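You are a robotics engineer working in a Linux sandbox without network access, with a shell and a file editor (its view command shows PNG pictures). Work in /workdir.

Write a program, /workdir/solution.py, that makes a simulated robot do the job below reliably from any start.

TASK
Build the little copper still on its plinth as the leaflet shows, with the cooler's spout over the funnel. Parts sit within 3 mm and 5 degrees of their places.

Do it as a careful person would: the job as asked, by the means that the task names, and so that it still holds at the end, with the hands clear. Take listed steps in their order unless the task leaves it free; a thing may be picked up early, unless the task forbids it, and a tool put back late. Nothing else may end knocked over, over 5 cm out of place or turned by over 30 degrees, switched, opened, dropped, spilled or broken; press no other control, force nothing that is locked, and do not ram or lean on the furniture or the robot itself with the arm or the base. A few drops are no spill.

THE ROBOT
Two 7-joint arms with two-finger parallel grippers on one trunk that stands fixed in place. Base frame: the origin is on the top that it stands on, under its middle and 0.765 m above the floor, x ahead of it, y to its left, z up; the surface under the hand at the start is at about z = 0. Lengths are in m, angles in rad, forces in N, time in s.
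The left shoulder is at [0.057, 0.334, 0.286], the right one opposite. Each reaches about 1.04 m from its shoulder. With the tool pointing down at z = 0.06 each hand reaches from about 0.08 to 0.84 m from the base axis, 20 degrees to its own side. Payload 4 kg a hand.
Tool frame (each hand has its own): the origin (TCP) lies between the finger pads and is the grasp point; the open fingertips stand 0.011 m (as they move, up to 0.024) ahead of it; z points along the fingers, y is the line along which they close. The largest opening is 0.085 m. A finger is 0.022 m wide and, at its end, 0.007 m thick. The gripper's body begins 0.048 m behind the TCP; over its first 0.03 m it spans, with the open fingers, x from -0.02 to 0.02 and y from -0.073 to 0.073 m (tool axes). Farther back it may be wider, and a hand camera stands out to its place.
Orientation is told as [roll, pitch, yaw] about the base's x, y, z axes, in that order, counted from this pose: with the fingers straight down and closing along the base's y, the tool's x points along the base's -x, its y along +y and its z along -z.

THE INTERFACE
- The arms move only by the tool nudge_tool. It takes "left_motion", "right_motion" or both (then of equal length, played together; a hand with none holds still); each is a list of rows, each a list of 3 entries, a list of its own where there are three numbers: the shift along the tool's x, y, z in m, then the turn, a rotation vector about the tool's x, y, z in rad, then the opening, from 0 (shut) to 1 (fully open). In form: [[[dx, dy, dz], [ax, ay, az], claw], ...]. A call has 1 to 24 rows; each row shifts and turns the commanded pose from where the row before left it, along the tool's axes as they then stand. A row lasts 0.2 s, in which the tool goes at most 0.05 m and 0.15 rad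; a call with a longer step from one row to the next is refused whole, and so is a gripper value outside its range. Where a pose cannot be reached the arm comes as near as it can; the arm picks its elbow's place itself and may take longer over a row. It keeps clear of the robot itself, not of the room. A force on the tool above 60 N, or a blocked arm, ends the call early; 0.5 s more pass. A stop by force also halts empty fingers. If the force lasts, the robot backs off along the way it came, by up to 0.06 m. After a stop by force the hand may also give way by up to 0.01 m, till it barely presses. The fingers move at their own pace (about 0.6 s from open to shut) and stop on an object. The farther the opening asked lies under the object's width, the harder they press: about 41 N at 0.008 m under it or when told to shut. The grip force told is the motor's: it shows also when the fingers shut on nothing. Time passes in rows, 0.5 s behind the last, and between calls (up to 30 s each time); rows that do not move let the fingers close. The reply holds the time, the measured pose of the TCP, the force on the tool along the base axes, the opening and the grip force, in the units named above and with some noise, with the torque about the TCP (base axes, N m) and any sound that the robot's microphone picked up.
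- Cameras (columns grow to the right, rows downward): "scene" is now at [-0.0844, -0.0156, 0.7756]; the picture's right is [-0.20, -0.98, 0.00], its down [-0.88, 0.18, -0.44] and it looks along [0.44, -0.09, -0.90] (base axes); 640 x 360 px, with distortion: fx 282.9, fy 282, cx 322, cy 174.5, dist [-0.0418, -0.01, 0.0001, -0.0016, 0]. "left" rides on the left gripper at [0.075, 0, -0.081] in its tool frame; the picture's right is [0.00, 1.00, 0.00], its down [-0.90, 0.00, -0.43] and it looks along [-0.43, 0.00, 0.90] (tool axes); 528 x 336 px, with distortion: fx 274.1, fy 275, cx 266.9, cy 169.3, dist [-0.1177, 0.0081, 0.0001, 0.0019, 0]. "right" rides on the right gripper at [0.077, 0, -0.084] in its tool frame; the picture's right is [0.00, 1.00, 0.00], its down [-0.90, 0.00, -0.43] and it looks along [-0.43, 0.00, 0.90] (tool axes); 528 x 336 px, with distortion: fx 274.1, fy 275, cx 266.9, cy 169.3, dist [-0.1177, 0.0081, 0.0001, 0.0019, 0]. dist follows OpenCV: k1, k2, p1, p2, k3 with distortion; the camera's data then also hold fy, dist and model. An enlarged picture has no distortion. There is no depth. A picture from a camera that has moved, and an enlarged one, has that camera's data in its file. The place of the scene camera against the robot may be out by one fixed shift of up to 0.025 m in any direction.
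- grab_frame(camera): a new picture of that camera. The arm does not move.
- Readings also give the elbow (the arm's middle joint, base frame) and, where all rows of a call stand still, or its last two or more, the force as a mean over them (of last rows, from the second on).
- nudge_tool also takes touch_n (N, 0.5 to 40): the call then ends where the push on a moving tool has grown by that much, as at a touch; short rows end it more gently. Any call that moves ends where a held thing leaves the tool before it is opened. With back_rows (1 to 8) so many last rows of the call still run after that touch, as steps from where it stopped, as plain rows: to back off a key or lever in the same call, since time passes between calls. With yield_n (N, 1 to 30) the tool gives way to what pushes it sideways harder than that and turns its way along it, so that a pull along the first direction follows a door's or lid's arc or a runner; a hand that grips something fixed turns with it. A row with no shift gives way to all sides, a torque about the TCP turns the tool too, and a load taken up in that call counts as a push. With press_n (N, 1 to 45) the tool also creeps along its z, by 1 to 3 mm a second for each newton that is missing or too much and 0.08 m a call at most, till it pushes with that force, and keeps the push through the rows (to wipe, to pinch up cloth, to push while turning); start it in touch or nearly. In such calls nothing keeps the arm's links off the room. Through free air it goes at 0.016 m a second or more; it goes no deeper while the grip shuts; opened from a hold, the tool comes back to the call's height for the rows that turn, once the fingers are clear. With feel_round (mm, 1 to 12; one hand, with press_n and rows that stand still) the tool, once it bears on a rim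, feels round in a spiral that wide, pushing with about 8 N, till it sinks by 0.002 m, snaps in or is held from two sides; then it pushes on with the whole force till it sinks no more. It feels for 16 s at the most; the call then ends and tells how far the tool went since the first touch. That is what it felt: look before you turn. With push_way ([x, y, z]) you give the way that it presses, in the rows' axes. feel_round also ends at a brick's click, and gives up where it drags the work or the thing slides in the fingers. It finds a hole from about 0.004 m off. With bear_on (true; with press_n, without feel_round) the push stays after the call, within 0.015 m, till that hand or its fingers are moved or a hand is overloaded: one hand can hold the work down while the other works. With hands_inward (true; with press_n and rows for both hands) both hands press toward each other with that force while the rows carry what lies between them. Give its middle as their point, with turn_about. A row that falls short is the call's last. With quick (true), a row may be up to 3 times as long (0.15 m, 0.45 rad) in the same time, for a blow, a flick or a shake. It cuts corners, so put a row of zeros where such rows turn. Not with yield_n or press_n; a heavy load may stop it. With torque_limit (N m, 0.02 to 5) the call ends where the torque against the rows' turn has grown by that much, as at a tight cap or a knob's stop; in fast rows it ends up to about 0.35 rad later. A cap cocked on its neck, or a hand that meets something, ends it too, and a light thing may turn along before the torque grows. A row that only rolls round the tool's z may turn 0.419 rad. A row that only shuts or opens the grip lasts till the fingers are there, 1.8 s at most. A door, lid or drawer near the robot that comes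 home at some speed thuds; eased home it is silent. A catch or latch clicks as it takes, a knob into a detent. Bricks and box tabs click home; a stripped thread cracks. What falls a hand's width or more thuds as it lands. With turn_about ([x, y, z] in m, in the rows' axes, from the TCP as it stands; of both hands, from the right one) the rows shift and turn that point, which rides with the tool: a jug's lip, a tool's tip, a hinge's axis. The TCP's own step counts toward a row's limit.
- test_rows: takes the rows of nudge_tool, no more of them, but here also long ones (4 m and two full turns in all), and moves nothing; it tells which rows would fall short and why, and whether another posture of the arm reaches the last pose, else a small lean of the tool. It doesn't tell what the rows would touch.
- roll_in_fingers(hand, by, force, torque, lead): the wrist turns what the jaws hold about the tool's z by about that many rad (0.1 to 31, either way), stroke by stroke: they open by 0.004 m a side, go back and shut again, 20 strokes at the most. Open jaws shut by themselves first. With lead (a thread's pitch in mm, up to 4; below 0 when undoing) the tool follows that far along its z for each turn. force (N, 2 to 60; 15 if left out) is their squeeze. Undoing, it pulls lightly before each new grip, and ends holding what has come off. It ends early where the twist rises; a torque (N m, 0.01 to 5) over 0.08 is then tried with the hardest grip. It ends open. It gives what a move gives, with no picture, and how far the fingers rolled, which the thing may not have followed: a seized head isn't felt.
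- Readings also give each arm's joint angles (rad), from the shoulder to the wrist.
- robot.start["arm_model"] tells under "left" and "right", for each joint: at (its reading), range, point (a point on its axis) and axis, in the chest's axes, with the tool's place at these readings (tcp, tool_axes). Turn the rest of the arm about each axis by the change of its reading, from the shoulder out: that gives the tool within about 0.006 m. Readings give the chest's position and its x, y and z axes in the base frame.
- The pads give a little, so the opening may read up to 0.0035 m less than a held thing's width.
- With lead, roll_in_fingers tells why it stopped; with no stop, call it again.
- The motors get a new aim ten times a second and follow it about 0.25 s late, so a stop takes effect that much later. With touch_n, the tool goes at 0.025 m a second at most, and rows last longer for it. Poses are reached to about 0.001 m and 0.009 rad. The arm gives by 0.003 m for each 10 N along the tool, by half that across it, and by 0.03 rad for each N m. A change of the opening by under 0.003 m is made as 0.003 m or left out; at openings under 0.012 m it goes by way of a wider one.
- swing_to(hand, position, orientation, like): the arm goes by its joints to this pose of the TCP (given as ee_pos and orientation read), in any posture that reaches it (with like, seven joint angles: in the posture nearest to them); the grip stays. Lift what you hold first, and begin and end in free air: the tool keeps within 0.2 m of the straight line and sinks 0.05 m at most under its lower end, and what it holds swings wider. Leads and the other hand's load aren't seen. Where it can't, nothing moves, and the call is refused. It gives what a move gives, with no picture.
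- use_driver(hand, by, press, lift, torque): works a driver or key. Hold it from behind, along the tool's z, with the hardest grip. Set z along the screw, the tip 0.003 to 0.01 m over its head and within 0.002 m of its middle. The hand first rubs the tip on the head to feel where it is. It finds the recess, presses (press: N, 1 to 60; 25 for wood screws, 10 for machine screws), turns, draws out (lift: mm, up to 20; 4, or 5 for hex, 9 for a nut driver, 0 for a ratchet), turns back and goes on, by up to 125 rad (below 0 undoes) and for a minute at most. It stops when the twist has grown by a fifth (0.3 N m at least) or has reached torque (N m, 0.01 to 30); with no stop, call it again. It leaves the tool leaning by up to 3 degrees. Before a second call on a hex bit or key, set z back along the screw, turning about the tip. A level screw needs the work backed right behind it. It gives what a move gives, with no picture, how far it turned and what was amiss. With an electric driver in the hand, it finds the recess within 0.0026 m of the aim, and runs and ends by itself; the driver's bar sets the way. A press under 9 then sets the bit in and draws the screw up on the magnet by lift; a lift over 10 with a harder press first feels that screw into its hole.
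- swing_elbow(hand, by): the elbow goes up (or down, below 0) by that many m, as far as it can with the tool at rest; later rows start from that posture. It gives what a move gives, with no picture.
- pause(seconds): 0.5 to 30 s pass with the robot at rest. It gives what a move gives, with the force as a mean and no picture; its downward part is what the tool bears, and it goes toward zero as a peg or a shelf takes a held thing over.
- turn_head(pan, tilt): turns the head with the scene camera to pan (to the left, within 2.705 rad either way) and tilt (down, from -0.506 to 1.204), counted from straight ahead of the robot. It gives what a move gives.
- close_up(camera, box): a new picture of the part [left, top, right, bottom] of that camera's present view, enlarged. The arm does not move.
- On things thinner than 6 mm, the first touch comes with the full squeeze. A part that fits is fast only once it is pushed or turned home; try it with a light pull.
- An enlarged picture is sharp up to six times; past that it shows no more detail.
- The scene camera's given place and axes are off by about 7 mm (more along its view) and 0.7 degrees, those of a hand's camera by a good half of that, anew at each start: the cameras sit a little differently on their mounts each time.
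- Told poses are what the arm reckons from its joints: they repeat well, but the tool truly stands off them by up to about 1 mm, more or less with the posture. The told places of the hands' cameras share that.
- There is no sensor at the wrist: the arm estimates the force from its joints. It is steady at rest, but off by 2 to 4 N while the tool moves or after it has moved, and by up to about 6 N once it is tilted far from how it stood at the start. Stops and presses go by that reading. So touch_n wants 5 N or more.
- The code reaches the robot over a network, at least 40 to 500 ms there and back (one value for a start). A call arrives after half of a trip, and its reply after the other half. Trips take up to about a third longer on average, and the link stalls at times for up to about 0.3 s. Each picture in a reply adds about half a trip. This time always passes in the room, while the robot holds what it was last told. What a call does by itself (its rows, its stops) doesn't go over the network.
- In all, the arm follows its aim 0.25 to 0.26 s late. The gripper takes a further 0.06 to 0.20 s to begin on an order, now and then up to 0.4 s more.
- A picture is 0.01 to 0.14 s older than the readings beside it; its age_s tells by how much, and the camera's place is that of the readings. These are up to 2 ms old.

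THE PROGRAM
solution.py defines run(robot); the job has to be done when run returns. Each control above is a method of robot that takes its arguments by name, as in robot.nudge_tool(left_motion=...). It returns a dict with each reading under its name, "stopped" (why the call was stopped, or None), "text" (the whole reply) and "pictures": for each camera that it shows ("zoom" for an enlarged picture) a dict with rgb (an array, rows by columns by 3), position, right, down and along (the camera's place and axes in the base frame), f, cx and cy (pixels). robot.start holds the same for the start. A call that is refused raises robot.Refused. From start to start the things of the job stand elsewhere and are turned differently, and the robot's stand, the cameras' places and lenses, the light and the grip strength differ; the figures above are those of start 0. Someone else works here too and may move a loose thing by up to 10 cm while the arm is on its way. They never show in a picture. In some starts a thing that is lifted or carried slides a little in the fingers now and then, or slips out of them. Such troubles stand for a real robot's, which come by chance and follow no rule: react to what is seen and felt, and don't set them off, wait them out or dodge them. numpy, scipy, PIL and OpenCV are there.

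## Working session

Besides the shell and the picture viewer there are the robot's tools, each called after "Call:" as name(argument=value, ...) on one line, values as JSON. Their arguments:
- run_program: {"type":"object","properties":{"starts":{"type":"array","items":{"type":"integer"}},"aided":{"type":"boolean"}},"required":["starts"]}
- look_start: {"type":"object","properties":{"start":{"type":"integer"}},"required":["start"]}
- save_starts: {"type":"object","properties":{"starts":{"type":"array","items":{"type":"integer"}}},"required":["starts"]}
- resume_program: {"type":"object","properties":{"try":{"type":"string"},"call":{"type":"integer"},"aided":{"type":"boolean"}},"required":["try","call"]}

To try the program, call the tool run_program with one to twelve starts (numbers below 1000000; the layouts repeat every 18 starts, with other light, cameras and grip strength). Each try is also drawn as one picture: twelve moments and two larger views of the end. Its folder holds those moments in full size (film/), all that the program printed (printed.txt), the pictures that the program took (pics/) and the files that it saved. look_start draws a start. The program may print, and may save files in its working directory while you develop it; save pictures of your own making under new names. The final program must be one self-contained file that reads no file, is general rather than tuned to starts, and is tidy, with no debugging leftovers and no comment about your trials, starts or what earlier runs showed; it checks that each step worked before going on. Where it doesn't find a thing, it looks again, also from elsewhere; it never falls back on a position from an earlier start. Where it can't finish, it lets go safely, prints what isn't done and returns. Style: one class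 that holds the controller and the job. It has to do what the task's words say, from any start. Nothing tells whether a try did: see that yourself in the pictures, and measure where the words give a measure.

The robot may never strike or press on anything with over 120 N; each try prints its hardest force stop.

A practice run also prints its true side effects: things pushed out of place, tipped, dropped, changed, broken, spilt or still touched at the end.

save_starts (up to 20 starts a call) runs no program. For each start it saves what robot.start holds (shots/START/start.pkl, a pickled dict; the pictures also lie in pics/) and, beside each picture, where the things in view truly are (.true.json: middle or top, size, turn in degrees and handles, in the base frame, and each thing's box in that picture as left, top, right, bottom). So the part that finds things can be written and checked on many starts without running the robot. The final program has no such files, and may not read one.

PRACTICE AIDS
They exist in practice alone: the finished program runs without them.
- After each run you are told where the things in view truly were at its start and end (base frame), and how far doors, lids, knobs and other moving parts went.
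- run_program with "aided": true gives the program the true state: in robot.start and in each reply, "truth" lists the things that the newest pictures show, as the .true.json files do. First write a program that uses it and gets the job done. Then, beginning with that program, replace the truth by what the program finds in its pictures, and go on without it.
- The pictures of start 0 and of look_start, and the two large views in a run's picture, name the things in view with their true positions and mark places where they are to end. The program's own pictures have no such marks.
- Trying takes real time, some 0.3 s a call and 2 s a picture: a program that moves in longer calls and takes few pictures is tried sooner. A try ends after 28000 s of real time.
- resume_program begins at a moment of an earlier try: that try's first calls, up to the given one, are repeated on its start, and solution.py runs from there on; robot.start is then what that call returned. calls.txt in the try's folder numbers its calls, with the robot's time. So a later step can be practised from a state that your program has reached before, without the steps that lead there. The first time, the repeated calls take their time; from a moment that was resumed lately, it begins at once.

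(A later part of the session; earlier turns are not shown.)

View /tmp/v1.png

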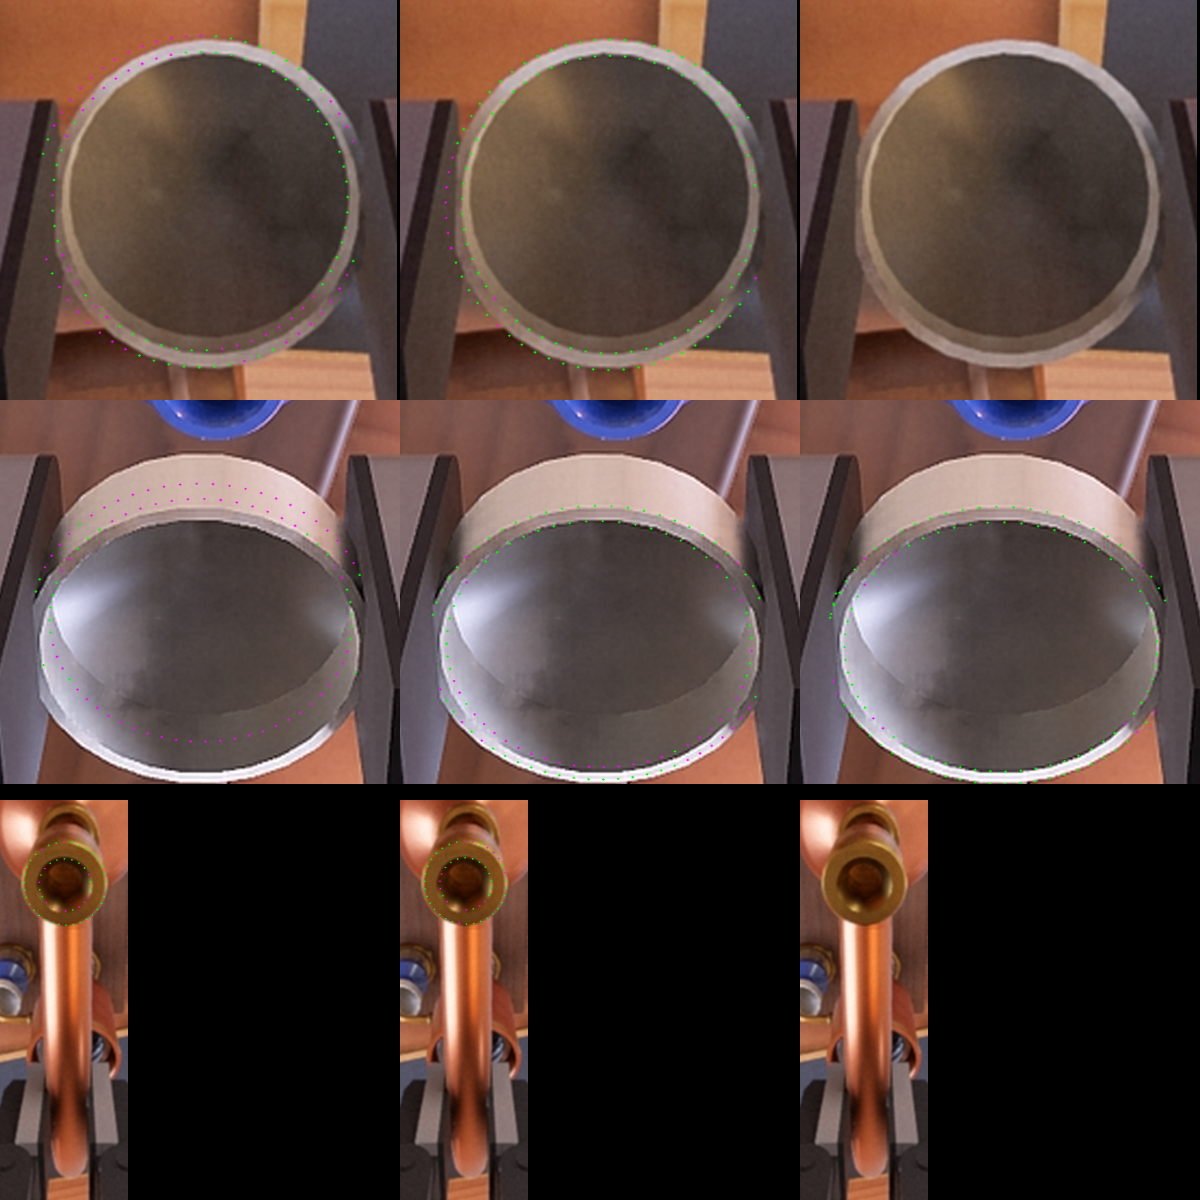

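```bash
cd /workdir && wc -l dev/p*.py && cat dev/p7_job.py
```

```text
    93 dev/p0_head.py
   176 dev/p1_bodies.py
   242 dev/p2_fit.py
   121 dev/p3_kit.py
   237 dev/p4_search.py
   116 dev/p5_arm.py
   322 dev/p6_plan.py
   564 dev/p7_job.py
    21 dev/plantest.py
    17 dev/prof.py
  1909 total


# ------------------------------------------------------------------ the job

# Looks of the left hand, mirrored for the right: the spot (x, y), the tool's yaw and pitch (degrees), the distance.
TOUR = [(0.22, 0.36, 165, 0, 0.37), (0.29, 0.33, 90, 0, 0.37), (0.42, 0.36, 25, 0, 0.37), (0.26, 0.31, 20, 8, 0.37),
        (0.34, 0.06, -15, 0, 0.35), (0.40, 0.24, 180, 0, 0.37), (0.28, 0.17, 230, 10, 0.35)]
PLINTH_LOOKS = [(175, 0, 0.24), (85, -12, 0.27), (30, 18, 0.24)]
FAR_SPOTS = [(0.12, 0.45), (0.08, 0.17), (0.25, 0.0), (0.43, 0.1), (0.56, 0.38)]
SURVEY_BOX, WHOLE_BOX = [89, 5, 439, 228], [0, 0, 528, 336]
CROSS = np.array([[1, 0, 0], [-1, 0, 0], [0, 1, 0], [0, -1, 0]])
SQUEEZE, TOUCH, HOVER = 13 * MM, 8.0, 0.022
FEEDBACK = np.repeat([0.6, 0.3], 3)
WOUND_UP = 2.3
SEEN = 0.3
MAX_STEPS, MAX_TROUBLES = 64, 6


class StillBuilder:
    """Drives the robot, keeps track of where things are, and builds the still.
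    A step that goes wrong raises RuntimeError; a fresh look and another try follow."""

    def __init__(self, robot):
        self.robot, self.reading, self.lens = robot, robot.start, robot.start["pictures"]
        self.reading_error = {hand: np.zeros(6) for hand in HANDS}
        self.aim = {hand: self.tool(hand) for hand in HANDS}
        self.opening = dict.fromkeys(HANDS, MAX_OPENING)
        self.told_mount = {hand: np.linalg.inv(self.aim[hand]) @ camera_pose(self.lens[hand]) for hand in HANDS}
        for mount in self.told_mount.values():
            mount[1, 3] = 0  # the camera rides midway between the fingers
        self.mount = dict(self.told_mount)
        self.poses, self.built, self.held = {}, [], None
        self.shunned, self.refuted = ({name: [] for name in SEATS} for _ in range(2))
        self.doubts, self.tours = set(), Counter()

    # Moving

    def tool(self, hand):
        return twisted(tool_pose(self.reading[hand + "_ee_pos"], *self.reading[hand + "_orientation"]), -self.reading_error[hand])

    def holds(self, hand):
        return self.held is not None and self.held.hand == hand

    def move(self, hand, stops, step=ROW_SHIFT, **options):
        """Leads the tool straight from stop to stop; tells whether it got to the end.
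        Rows count from the robot's own aim, of which the readings are a noisy copy."""
        path = np.concatenate([straight(a, b, step) for a, b in zip([self.aim[hand], *stops], stops)])
        for first in range(0, len(path), CALL_ROWS):
            leg = path[first:first + CALL_ROWS]
            rows = rows_along(self.aim[hand], leg, self.opening[hand] / MAX_OPENING)
            self.reading = self.robot.nudge_tool(**{hand + "_motion": rows}, **options)
            tool, aim, stopped = self.tool(hand), leg[-1], self.reading["stopped"]
            if stopped:
                aim = min(straight(self.aim[hand], aim, 0.2 * MM), key=lambda pose: np.linalg.norm((pose - tool)[:3, 3]))
            gap = twist_between(aim, tool)
            near = np.linalg.norm(gap[:3]) < 7 * MM and np.linalg.norm(gap[3:]) < 0.04
            self.aim[hand] = tool if not near else aim if stopped else twisted(aim, gap * FEEDBACK)
            if self.holds(hand) and self.reading[hand + "_width"] < self.held.width - 5 * MM:
                name, self.held = self.held.name, None
                raise RuntimeError(f"the {name} slipped out of the fingers")
            if stopped or not near:
                return False
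        return True

    def go(self, hand, pose, step=ROW_SHIFT, **options):
        return self.move(hand, [pose], step, **options)

    def set_fingers(self, hand, opening):
        self.opening[hand] = opening
        self.move(hand, [self.aim[hand]] * 2)

    def lift_to(self, hand, height, step=ROW_SHIFT):
        return self.go(hand, shifted(self.aim[hand], UP * max(height - self.aim[hand][2, 3], 0)), step)

    def draw_back(self, hand):
        """Backs the tool off along its own axis, which the arm may allow where it refuses other ways."""
        return self.go(hand, self.aim[hand] @ DRAWN_BACK, touch_n=TOUCH)

    def travel(self, hand, end, opening=None):
        """Takes the tool to a pose along a free route, with the other hand out of the way.
        Fingers that are to narrow do so before it, and those that are to widen after it."""
        other = HANDS[hand == "left"]
        if end is not PARKED[hand]:
            self.park(other)
            if np.abs(self.reading[hand + "_joint angles"][:3]).max() > WOUND_UP and not self.holds(hand):
                self.park(hand)
        opening = opening or self.opening[hand]
        load = to_world(self.held.pose, SHAPES[self.held.name].skin) if self.holds(hand) else np.zeros((0, 3))
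        width = self.held.width if self.holds(hand) else min(opening, self.opening[hand])
        route = plan_route(hand, self.aim[hand], end, width, load, obstacles_among(self.poses) + [(IDLE_HAND, self.aim[other])])
        if route is None:
            raise RuntimeError(f"the {hand} hand finds no free way")
        if opening < self.opening[hand]:
            self.set_fingers(hand, opening)
        if not self.move(hand, route):
            self.draw_back(hand)
            raise RuntimeError(f"the {hand} arm fell short of where it was sent")
        if opening > self.opening[hand]:
            self.set_fingers(hand, opening)

    def is_parked(self, hand):
        return np.linalg.norm((self.aim[hand] - PARKED[hand])[:3, 3]) < 0.02

    def park(self, hand):
        """Takes an empty hand out of the way, and its arm back to its home posture."""
        if not self.is_parked(hand):
            with suppress(RuntimeError):
                self.travel(hand, PARKED[hand])
        if not self.is_parked(hand) or np.abs(np.subtract(self.reading[hand + "_joint angles"], HOME_JOINTS)).max() > 0.8:
            self.unwind(hand)

    def unwind(self, hand):
        """Lifts an empty hand clear of everything and swings the arm to its home posture."""
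        self.lift_to(hand, HOME[2, 3] + 0.02, 0.02)
        self.reading = self.robot.swing_to(hand=hand, position=PARKED[hand][:3, 3].tolist(), like=HOME_JOINTS,
                                           orientation=[0.0, 0.0, SIDE[hand] * HOME_YAW])
        self.aim[hand] = self.tool(hand)

    # Seeing

    def look(self, hand, points=None, box=SURVEY_BOX):
        """A view of these points, or else of a box of the hand camera's picture. The arm's readings and
        the camera's told place differ a little, with the posture; from here on the camera's word holds."""
        if points is not None:
            box = zoom_box(self.lens[hand], self.tool(hand) @ self.mount[hand], points)
        picture = self.robot.close_up(camera=hand, box=box)["pictures"]["zoom"]
        tool = camera_pose(picture) @ np.linalg.inv(self.told_mount[hand])
        gap = twist_between(self.tool(hand), tool)
        self.reading_error[hand] -= gap
        self.aim[hand] = twisted(self.aim[hand], gap)
        width = round(max(self.reading[hand + "_width"], 0), 3)
        fingers = [(finger, tool, -1.0 * MM) for finger in hand_shape(width).fingers]
        load = [(SHAPES[self.held.name], tool @ self.held.pose, -2 * MM)] if self.holds(hand) else []
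        return view_of(picture, tool @ self.mount[hand], hand=hand, tool=tool, fingers=fingers, blockers=fingers + load)

    def look_from(self, hand, target, yaw, pitch, distance):
        """A wide view from a set stop, or from the nearest one that the arm and the still allow."""
        fingers = hand_shape(MAX_OPENING)
        poses = np.array([aimed(self.mount[hand], target, SIDE[hand] * (yaw + turn), pitch, distance + more)
                          for more, turn in product((0, 0.04, 0.08, 0.12), (0, 15, -15, 30, -30))])
        free = np.isfinite(crowding(poses, fingers.skin, 0.02, obstacles_among(self.poses)[len(PILLARS):]))
        self.travel(hand, poses[np.argmax(free & (joint_room(hand, poses) > 0.03))], MAX_OPENING)
        return self.look(hand)

    def look_at(self, target, direction, distance, points=None):
        """A view of a target from about this direction, by the hand that suits best."""
        plans = {hand: plan_look(hand, self.mount[hand], target, direction, distance, obstacles_among(self.poses)) for hand in HANDS}
        hand = min(plans, key=lambda hand: plans[hand][0] + 2 * np.linalg.norm(self.aim[hand][:2, 3] - target[:2]))
        self.travel(hand, plans[hand][1], MAX_OPENING)
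        return self.look(hand, points)

    def look_round(self, points):
        """Close views of these points from three sides."""
        middle = (points.min(axis=0) + points.max(axis=0)) / 2
        return [self.look_at(middle, UP + 0.55 * way, 0.22, points) for way in SPINS[::8, :3, 0]]

    def tour(self, hand):
        """Views of this hand's half of the table, each time from slightly other places."""
        turn = (0, -12, 12)[self.tours[hand] % 3]
        self.tours[hand] += 1
        return [self.look_from(hand, (x, SIDE[hand] * y, 0.02), yaw + turn, *stop) for x, y, yaw, *stop in TOUR]

    def outline(self, name):
        return to_world(self.poses[name], SHAPES[name].skin)

    def others(self, name):
        return obstacles_among(self.poses, name)[len(PILLARS):]

    def loose(self):
        return [name for name in SEATS if name in self.poses and name not in self.built]

    def missing(self):
        return [name for name in SEATS if name not in self.poses]

    def next_part(self):
        return next((name for name in SEATS if name not in self.built), None)

    def sits(self, name, pose):
        return alike(SHAPES[name], pose, seat_of(name, self.poses), 2.5 * MM, 3 * DEG)

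    def fit_standing(self, views, name, pose, shift):
        """Fits the plinth or a seated part, whose height is known."""
        turn = [0.002, 0.002, 0.005] if name == "plinth" else [0.01, 0.01, 0.03]
        return fit_pose(views, SHAPES[name], pose, [shift, shift, 0.05 * MM], turn, self.others(name))

    def fit_seated(self, views, name, pose):
        """Fits a part in its seat, or askew there if that suits the views clearly better."""
        fit = self.fit_standing(views, name, pose, 1.5 * MM)
        free = fit_pose(views, SHAPES[name], pose, 3 * MM, 0.1, self.others(name), rounds=3)
        return free if free.support > fit.support + 0.08 and not self.sits(name, free.pose) else fit

    def fit_loose(self, views, name):
        return fit_resting(views, SHAPES[name], self.poses[name], 2 * MM, 0.06, self.others(name))

    def find_plinth(self, views):
        return search(views, OUTLINED_PLINTH, turned(range(0, 360, 4)), 0, *PLINTH_REGION, slack=4)[0].pose

    def survey(self):
        """Finds the plinth, sets the hand cameras right on it, and finds all else."""
        views = self.tour("left") + self.tour("right")
        plinth = self.find_plinth(views)
        near = [self.look_from(hand, plinth[:3, 3] + UP * 0.02, *stop) for hand in HANDS[::-1] for stop in PLINTH_LOOKS]
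        corrections, plinth, trust = calibrate(views + near, SHAPES["plinth"], plinth)
        if trust < 5:
            raise RuntimeError("the plinth is not seen clearly")
        self.mount = {hand: self.mount[hand] @ corrections[hand] for hand in HANDS}
        self.poses["plinth"] = plinth
        for name, region in FURNITURE.items():
            guesses = search(views, SHAPES[name], turned(np.arange(-21, 22, 1.5)), SHAPES[name].low[2], *np.array(region))
            fits = [fit_pose(views, SHAPES[name], g.pose, [5 * MM, 5 * MM, 0.05 * MM], [0.001, 0.001, 0.02]) for g in guesses[:3]]
            self.poses[name] = max(fits, key=lambda fit: fit.support).pose
        self.find_missing(views)

    def confirm(self, name, views):
        """Fits a loose part anew in close views and tells whether it is there; if not, it counts as missing."""
        fit = self.fit_loose(views, name)
        if plausibility(views, name, fit, self.others(name)) < (PLAUSIBLE if len(views) > 1 else SEEN - 0.05):
            self.refuted[name].append(self.poses.pop(name))
            return False
        self.poses[name] = fit.pose
        return True

    def study(self, name):
        """Settles from three sides how a loose part lies, and tells whether it is there."""
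        views = self.look_round(self.outline(name))
        self.poses[name] = best_nearby(views, name, self.fit_loose(views, name), 0.03, self.others(name)).pose
        return self.confirm(name, views)

    def pick_out(self, views, names, region, stages=STAGES):
        """Seeks these parts in the views and studies each doubtful find; after a false one it seeks again."""
        for _ in range(3):
            found = identify(views, names, self.poses, self.refuted, region, stages) if names else {}
            self.poses.update({name: find.pose for name, find in found.items()})
            names = [name for name, find in found.items() if find.score < CERTAIN and not self.study(name)]

    def find_missing(self, views):
        """Finds the parts whose place is unknown, looking farther afield if need be."""
        self.pick_out(views, self.missing(), TABLE)
        for side in (1, -1):
            if self.missing():
                views += [self.look_at(np.array([x, side * y, 0.02]), np.array([lean, -0.2 * side, 1]), 0.3)
                          for x, y in FAR_SPOTS for lean in (-0.2, 0.4)]
                self.pick_out(views, self.missing(), WHOLE_TABLE)

    def find_at_seat(self, name):
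        """Looks whether a lost part has fallen into its seat, or onto it."""
        seat = seat_of(name, self.poses)
        views = self.look_round(to_world(seat, SHAPES[name].skin))
        fit = self.fit_seated(views, name, seat)
        if fit.support > CERTAIN and colour_gap(views, name, fit.pose) < 0.5:
            self.poses[name] = fit.pose
        else:
            stages = [(ANYHOW, seat[2, 3] + SEATS[name][0] * MM * share) for share in (0.3, 1)]
            self.pick_out(views, [name], around(seat[:3, 3], 0.04), stages)

    def take_stock(self):
        """Looks over the table anew and follows up whatever has left its place."""
        views = self.tour("left") + self.tour("right")
        before = self.poses["plinth"]
        fit = self.fit_standing(views, "plinth", before, 2 * MM)
        if fit.support < SEEN + 0.1:
            fit = fit_pose(views, SHAPES["plinth"], self.find_plinth(views), [5 * MM, 5 * MM, 0.05 * MM], [0.001, 0.001, 0.05], rounds=3)
        if fit.support > SEEN + 0.1:
            for name in ["plinth", *self.built]:
                self.poses[name] = fit.pose @ np.linalg.inv(before) @ self.poses[name]
        for name in self.built[::-1]:
            fit = self.fit_standing(views, name, self.poses[name], 2 * MM)
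            if fit.count > 300 and fit.support < SEEN - 0.1:
< truncated lines 281-293 >
...or of the coil from its link, from
        three sides; one look does if it shows clearly that the part sits as it should."""
        shape, first, seat, views = SHAPES[name], self.poses[name], seat_of(name, self.poses), []
        for side in (0, 120, 240):
            outward = unit((first @ spun(side * DEG))[:3, :2] @ shape.telltale.centre[:2])
            views.append(self.look_at(to_world(first, shape.centre), UP + 0.35 * outward, 0.2, self.outline(name)))
            fit = fit_pose(views, shape, self.poses[name], 2 * MM, 0.03, self.others(name))
            if fit.support < SEEN:
                raise RuntimeError(f"the {name} is not where it was")
            self.poses[name], margin = best_yaw(views, shape, fit.pose, self.others(name))
            if margin > 2.5 and alike(shape, self.poses[name], seat, 2.5 * MM, 2 * DEG):
                return

    def check_unmoved(self, views, names, occasion):
        """Raises if one of these things should show in the views but does not; once for each occasion."""
        for name in names:
            fit = fit_pose(views, SHAPES[name], self.poses[name], 1.5 * MM, 0.02, self.others(name), rounds=1)
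            if fit.count > 80 and fit.support < SEEN - 0.05 and (occasion, name) not in self.doubts:
                self.doubts.add((occasion, name))
                raise RuntimeError(f"the {name} seems to have been moved")

    # Handling

    def follow(self, name, hand):
        """Fits a loose part anew from where a hand stands and tells whether it was there; if not, seeks it close by."""
        centre = to_world(self.poses[name], SHAPES[name].centre)
        if self.confirm(name, [self.look(hand, self.outline(name))]):
            return True
        views = [self.look(hand, box=WHOLE_BOX), *self.look_round(centre + 0.11 * CROSS)]
        self.pick_out(views, [name], around(centre, 0.11))
        if name not in self.poses:
            raise RuntimeError(f"the {name} is not where it was")
        return False

    def approach(self, plan):
        """Brings the fingertips just before a part, fitting it anew on the way; tells whether the plan still holds."""
        name, hand = plan.name, plan.hand
        before, shape = self.poses[name], SHAPES[name]
        stand = before @ plan.grip @ DRAWN_BACK
        self.travel(hand, stand, plan.opening)
        neighbours = [other for other in self.loose() if 0 < np.linalg.norm((self.poses[other] - before)[:2, 3]) < 0.18]
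        self.check_unmoved([self.look(hand, box=WHOLE_BOX)], neighbours, name)
        if not (self.follow(name, hand) and alike(shape, before, self.poses[name], 4 * MM, 6 * DEG)):
            return False
        pick, seen = self.poses[name] @ plan.grip, self.poses[name]
        clear = tip_ahead(plan.opening) + 8 * MM - to_local(plan.grip, shape.skin)[:, 2].min()
        self.go(hand, pick @ pose_of(UP * (0.01 - STAND_OFF)))
        self.go(hand, pick @ pose_of(UP * -min(clear, STAND_OFF - 0.01)), touch_n=TOUCH)
        if self.confirm(name, [self.look(hand, self.outline(name))]) and alike(shape, seen, self.poses[name], 3 * MM, 6 * DEG):
            return True
        self.go(hand, stand, 0.02)
        self.poses.setdefault(name, seen)
        self.follow(name, hand)
        return False

    def pick_up(self, plan):
        """Grips a part that the fingertips stand before, and lifts it."""
        name, hand = plan.name, plan.hand
        pick = self.poses[name] @ plan.grip
        lifted = shifted(pick, plan.way * max(0.06, SEATS[name][0] * MM + 0.02))
        try:
            if self.move(hand, [pick @ pose_of(UP * z) for z in (to_local(pick, self.aim[hand][:3, 3])[2], -0.01)], touch_n=TOUCH):
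                self.go(hand, pick, 3 * MM, touch_n=TOUCH)
            if np.linalg.norm((self.tool(hand) - pick)[:3, 3]) > 2.5 * MM:
                raise RuntimeError(f"the fingers met something on their way to the {name}")
            self.set_fingers(hand, max(plan.width - SQUEEZE, 0))
            if abs(self.reading[hand + "_width"] - plan.width + 1 * MM) > 3.5 * MM:
                raise RuntimeError(f"the fingers did not close on the {name} as they should")
        except RuntimeError:
            self.set_fingers(hand, plan.opening)
            self.go(hand, pick @ DRAWN_BACK, 0.01)
            self.refuted[name].append(self.poses[name])
            raise
        origin, planned = self.poses.pop(name), np.linalg.inv(plan.grip)
        in_hand = np.linalg.inv(self.tool(hand)) @ origin
        in_hand[1, 3] = planned[1, 3]
        self.held = Record(name=name, hand=hand, width=plan.width, pose=in_hand, planned=planned, origin=origin, mishaps=0)
        self.refuted[name].clear()
        self.go(hand, shifted(pick, plan.way * 0.016), 5 * MM)
        if not (self.go(hand, lifted, 0.015) or self.draw_back(hand)):
            raise RuntimeError(f"the {name} does not come free")

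    def load(self):
        return to_world(self.aim[self.held.hand] @ self.held.pose, SHAPES[self.held.name].skin)

    def refit_held(self, view):
        """Fits the held part anew; tells whether it still sits in the fingers as it did."""
        before, shape = self.held.pose, SHAPES[self.held.name]
        fit = fit_held(view, shape, before)
        if fit.support < SEEN:
            self.go(view.hand, self.aim[view.hand])  # empty fingers shut meanwhile
            raise RuntimeError(f"the {self.held.name} is not seen in the fingers")
        self.held.pose = fit.pose
        return alike(shape, before, fit.pose, 3 * MM, 4 * DEG)

    def place_for(self, goal):
        """The tool pose that brings the held part to a goal; a round part keeps its spin."""
        if SHAPES[self.held.name].round:
            goal = goal @ spun(turn_between(goal, self.aim[self.held.hand] @ self.held.pose) @ goal[:3, 2])
        return goal @ np.linalg.inv(self.held.pose)

    def carry(self, goals, rise):
        """Brings the held part over the goal that suits best as it is held; gives that goal's index."""
        hand = self.held.hand
        self.refit_held(self.look(hand, self.load()))
        plan = plan_place(self.held, self.aim[hand], goals, rise, obstacles_among(self.poses))
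        if plan is None:
            raise RuntimeError(f"the {self.held.name} cannot be set down as it is held")
        self.travel(hand, shifted(plan.place, UP * (rise + HOVER)))
        return plan.index

    def is_free(self, hand, pose):
        skin = np.vstack([hand_shape(self.held.width).skin, to_world(self.held.pose, SHAPES[self.held.name].skin)])
        poses = straight(self.aim[hand], pose, 0.01)
        return joint_room(hand, poses).min() > 0 and np.isfinite(crowding(poses, skin, 6 * MM, obstacles_among(self.poses))).all()

    def line_up(self, name, hand, height):
        """Fits the things that take the held part, from beside the seat and from over it,
        and the part itself; tells whether it still sits in the fingers as it did."""
        place = self.place_for(seat_of(name, self.poses))
        mouths = np.vstack([to_world(self.poses[host], np.multiply(point, MM)) + 0.032 * CROSS for host, point, _ in SEATS[name][1:]])
        toward = unit((place @ self.mount[hand] - place)[:3, 3] * [1, 1, 0])
        views = []
        for aside in (0.04, 0):
            hover = shifted(place, UP * height - toward * aside)
            if not aside or self.is_free(hand, hover):
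                self.go(hand, hover, 0.02)
                views.append(self.look(hand, np.vstack([mouths, self.load()])))
        for host, _, _ in SEATS[name][1:]:
            fit = self.fit_standing(views, host, self.poses[host], 1.5 * MM)
            if fit.support > SEEN:
                self.poses[host] = fit.pose
            elif fit.count > 150 and fit.support < SEEN - 0.1:
                raise RuntimeError(f"the {host} is not where it was")
        return self.refit_held(views[-1])

    def lower(self, hand, place, rise, aside=0):
        """Lowers the held part until it is borne, shifting it aside once it has entered,
        and tells whether that is at the place; if not, lifts it again."""
        self.go(hand, shifted(place, UP * (rise + 0.012)), 0.01)
        for offset, step in ((UP * (rise + 3 * MM), 5 * MM), (UP * (rise - 5 * MM), 2 * MM),
                             (aside + UP * 2 * MM, 4 * MM), (aside - UP * 6 * MM, 1.5 * MM)):
            if not self.go(hand, shifted(place, offset), step, touch_n=TOUCH):
                break
        down = -5 * MM < self.tool(hand)[2, 3] - place[2, 3] < SHAPES[self.held.name].slack
        if not down:
            self.lift_to(hand, place[2, 3] + rise + HOVER, 8 * MM)
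        return down

    def let_go(self):
        held, hand, self.held = self.held, self.held.hand, None
        self.poses[held.name] = self.tool(hand) @ held.pose
        self.set_fingers(hand, held.width + RELEASE_SPARE)
        back = self.aim[hand] @ DRAWN_BACK
        self.go(hand, self.aim[hand] @ pose_of(UP * -0.02), 7 * MM)
        self.go(hand, back, 0.02)

    def seat(self):
        """Carries the held part to its seat, sets it in and checks that it sits."""
        name, hand, steady = self.held.name, self.held.hand, False
        rise = SEATS[name][0] * MM
        for _ in range(5):
            if not steady:
                self.carry([seat_of(name, self.poses)], rise)
            steady = self.line_up(name, hand, rise + HOVER)
            if steady and self.lower(hand, self.place_for(seat_of(name, self.poses)), rise, centring(name, self.poses)):
                break
        else:
            raise RuntimeError(f"the {name} does not go in")
        self.let_go()
        self.poses[name][2, 3] = seat_of(name, self.poses)[2, 3]
        views = [self.look(hand, self.outline(name))]
        fit = self.fit_seated(views, name, self.poses[name])
        if fit.support < CERTAIN or not (SHAPES[name].telltale or self.sits(name, fit.pose)):
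            views += self.look_round(self.outline(name))
            fit = self.fit_seated(views, name, self.poses[name])
        if fit.support < SEEN:
            raise RuntimeError(f"the {name} is not seen in its seat")
        self.poses[name] = fit.pose

    def put_aside(self, rests):
        """Sets the held part down at one of these poses, the first if it can; a spot that proves taken is struck off."""
        name, hand = self.held.name, self.held.hand
        for _ in range(4):
            rest = rests[self.carry(rests, ASIDE_RISE)]
            if self.refit_held(self.look(hand, self.load())):
                if self.lower(hand, self.place_for(rest), ASIDE_RISE):
                    return self.let_go()
                rests = [other for other in rests if not alike(SHAPES[name], other, rest, 0.05, np.inf)] or rests
        raise RuntimeError(f"the {name} cannot be put down")

    def put_down_by_touch(self):
        """Lowers the held part until it is borne, over a free spot if the arm gets there, and lets go."""
        hand, rests = self.held.hand, resting_poses(self.held.name, self.poses)
        with suppress(RuntimeError, self.robot.Refused):
            if rests:
                self.travel(hand, shifted(self.aim[hand], rests[-1][:3, 3] * [1, 1, 0] + UP * 0.15 - self.load().mean(axis=0)))
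        if self.held:
            self.go(hand, shifted(self.aim[hand], UP * (-self.load()[:, 2].min() - 5 * MM)), touch_n=TOUCH)
            self.let_go()

    def free_hands(self):
        """Puts a held part back, or else on a free spot, and takes both hands away."""
        if self.held and self.held.mishaps < 3:
            self.held.mishaps += 1
            self.put_aside([self.held.origin] * (self.held.mishaps == 1) + resting_poses(self.held.name, self.poses))
        elif self.held:
            self.put_down_by_touch()
        for hand in sorted(HANDS, key=self.is_parked):
            self.park(hand) if self.poses else self.unwind(hand)

    # The job

    def advance(self, name):
        """Counts a part as built if it sits in its seat, or else makes one carry toward that."""
        if name not in self.poses:
            self.refuted[name].clear()
            raise RuntimeError(f"the {name} is not found")
        if SHAPES[name].telltale:
            self.find_yaw(name)
        seat = seat_of(name, self.poses)
        if self.sits(name, self.poses[name]):
            self.poses[name] = pose_of([*self.poses[name][:2, 3], seat[2, 3]], UP * heading(self.poses[name]))
            self.built.append(name)
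            return
        for _ in range(4):
            plan = plan_step(name, self.poses, self.loose(), self.shunned)
            if plan is None:
                raise RuntimeError(f"no grip can take the {name}" if self.study(name) else f"the {name} is not where it was")
            self.shunned[plan.name].append(self.poses[plan.name] @ plan.grip)
            if self.approach(plan):
                break
            self.shunned[plan.name].pop()
        else:
            raise RuntimeError(f"the {plan.name} is not seen the same way twice")
        self.pick_up(plan)
        if np.allclose(plan.goal, seat):
            self.seat()
        else:
            self.put_aside([plan.goal, *resting_poses(plan.name, self.poses)])
            self.follow(plan.name, plan.hand)
        self.shunned[plan.name].clear()

    def inspect(self):
        """Looks at the finished still from both sides."""
        middle, outline = self.poses["plinth"][:3, 3] + UP * 0.12, np.vstack([self.outline(name) for name in SEATS])
        views = [self.look_at(middle, np.array([-0.5, side, 1.0]), 0.33, outline) for side in (0.6, -0.6)]
        self.check_unmoved(views, self.built, "inspection")

    def build(self):
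        troubles, in_doubt = Counter(), True
        for _ in range(MAX_STEPS):
            name = self.next_part()
            try:
                if in_doubt:
                    self.free_hands()
                    self.take_stock() if self.poses else self.survey()
                    in_doubt = False
                elif name:
                    self.advance(name)
                else:
                    self.inspect()
                    break
            except (RuntimeError, self.robot.Refused) as trouble:
                print(trouble)
                troubles[name], in_doubt = troubles[name] + 1, True
                if troubles[name] > MAX_TROUBLES:
                    break
        self.finish()

    def finish(self):
        """Lets go of anything still held where it is borne, parks both hands and tells what is not done."""
        if self.held:
            with suppress(RuntimeError, self.robot.Refused):
                self.put_down_by_touch()
        for hand in sorted(HANDS, key=self.is_parked):
            with suppress(RuntimeError, self.robot.Refused):
                self.park(hand)
        left = [name for name in SEATS if name not in self.built]
        print("Not built in: " + ", ".join(left) if left else "The still is built.")


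def run(robot):
    StillBuilder(robot).build()
```

```bash
cd /workdir && cat dev/p0_head.py && cat /tmp/ed.py && cat dev/build.sh
```

```text
"""Builds the little copper still on its plinth, in the order of its leaflet.

Every thing is described by a model of its shape. The hand cameras find it by
fitting the model's visible edges to their pictures; the same models serve to
plan grips and paths that touch nothing else. Lengths in the tables are in mm,
all others in m. A pose is a 4 x 4 matrix in the robot's base frame.
"""
from collections import Counter
from contextlib import suppress
from functools import cache
from itertools import chain, product
from types import SimpleNamespace as Record

import cv2
import numpy as np
from scipy import ndimage
from scipy.spatial import ConvexHull, cKDTree
from scipy.spatial.transform import Rotation

MM = 0.001
DEG = np.pi / 180
UP = np.array([0.0, 0.0, 1.0])


# ---------------------------------------------------------------- geometry

def unit(v):
    return v / np.maximum(np.linalg.norm(v, axis=-1, keepdims=True), 1e-12)


def pose_of(position=(0, 0, 0), turn=(0, 0, 0)):
    """The pose with this position, turned by a rotation vector."""
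    pose = np.eye(4)
    pose[:3, :3] = Rotation.from_rotvec(np.array(turn, float)).as_matrix()
    pose[:3, 3] = position
    return pose


def spun(angle):
    return pose_of(turn=UP * angle)


def shifted(pose, by):
    out = pose.copy()
    out[..., :3, 3] += by
    return out


def to_world(pose, points):
    """Points of a pose's frame in the frame above it; poses may be stacked."""
    points = np.asarray(points)
    if pose.ndim == 2:
        return points @ pose[:3, :3].T + pose[:3, 3]
    return points @ np.swapaxes(pose[:, :3, :3], 1, 2) + pose[:, None, :3, 3]


def to_local(pose, points):
    return (points - pose[:3, 3]) @ pose[:3, :3]


def twisted(pose, twist, pivot=None):
    """The pose shifted by twist[:3] and turned by twist[3:] about a point, or else about its origin."""
    pivot = pose[:3, 3] if pivot is None else pivot
    return pose_of(pivot + twist[:3], twist[3:]) @ shifted(pose, -pivot)


def turn_between(a, b):
    """The rotation vector that takes pose a's axes to pose b's."""
    return Rotation.from_matrix(b[:3, :3] @ a[:3, :3].T).as_rotvec()


def twist_between(a, b):
    return np.r_[(b - a)[:3, 3], turn_between(a, b)]


def angle_between(u, v):
    return np.arccos(np.clip(np.sum(unit(u) * unit(v), axis=-1), -1, 1))


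def heading(pose):
    return np.arctan2(pose[1, 0], pose[0, 0])


def wrapped(angle):
    return (angle + np.pi) % (2 * np.pi) - np.pi


def resampled(line, step):
    """Evenly spaced points along a polyline."""
    run = np.r_[0, np.cumsum(np.linalg.norm(np.diff(line, axis=0), axis=1))]
    at = np.linspace(0, run[-1], max(2, int(np.ceil(run[-1] / step)) + 1))
    return np.stack([np.interp(at, run, c) for c in line.T], axis=1)

def sub(path,a,b,count=1):
    s=open('/workdir/dev/'+path).read()
    assert s.count(a)>=1,(path,a)
    assert count==0 or s.count(a)==count,(path,a,s.count(a))
    open('/workdir/dev/'+path,'w').write(s.replace(a,b))
def between(path,a,b,new):
    s=open('/workdir/dev/'+path).read()
    i=s.index(a); j=s.index(b,i)
    open('/workdir/dev/'+path,'w').write(s[:i]+new+s[j:])
#!/bin/sh
# dev/build.sh [dev [share always]]: joins the pieces into solution.py, with the logging tail (and forced drops) if asked
cd /workdir && cat dev/p[0-9]_*.py > solution.py
[ "$1" = dev ] && cat dev/tail.py >> solution.py
[ -n "$2" ] && echo "DROP_SHARE=$2; DROP_ALWAYS='$3'.split()" >> solution.py
python -c "import solution" && wc -l solution.py; rm -rf __pycache__
```

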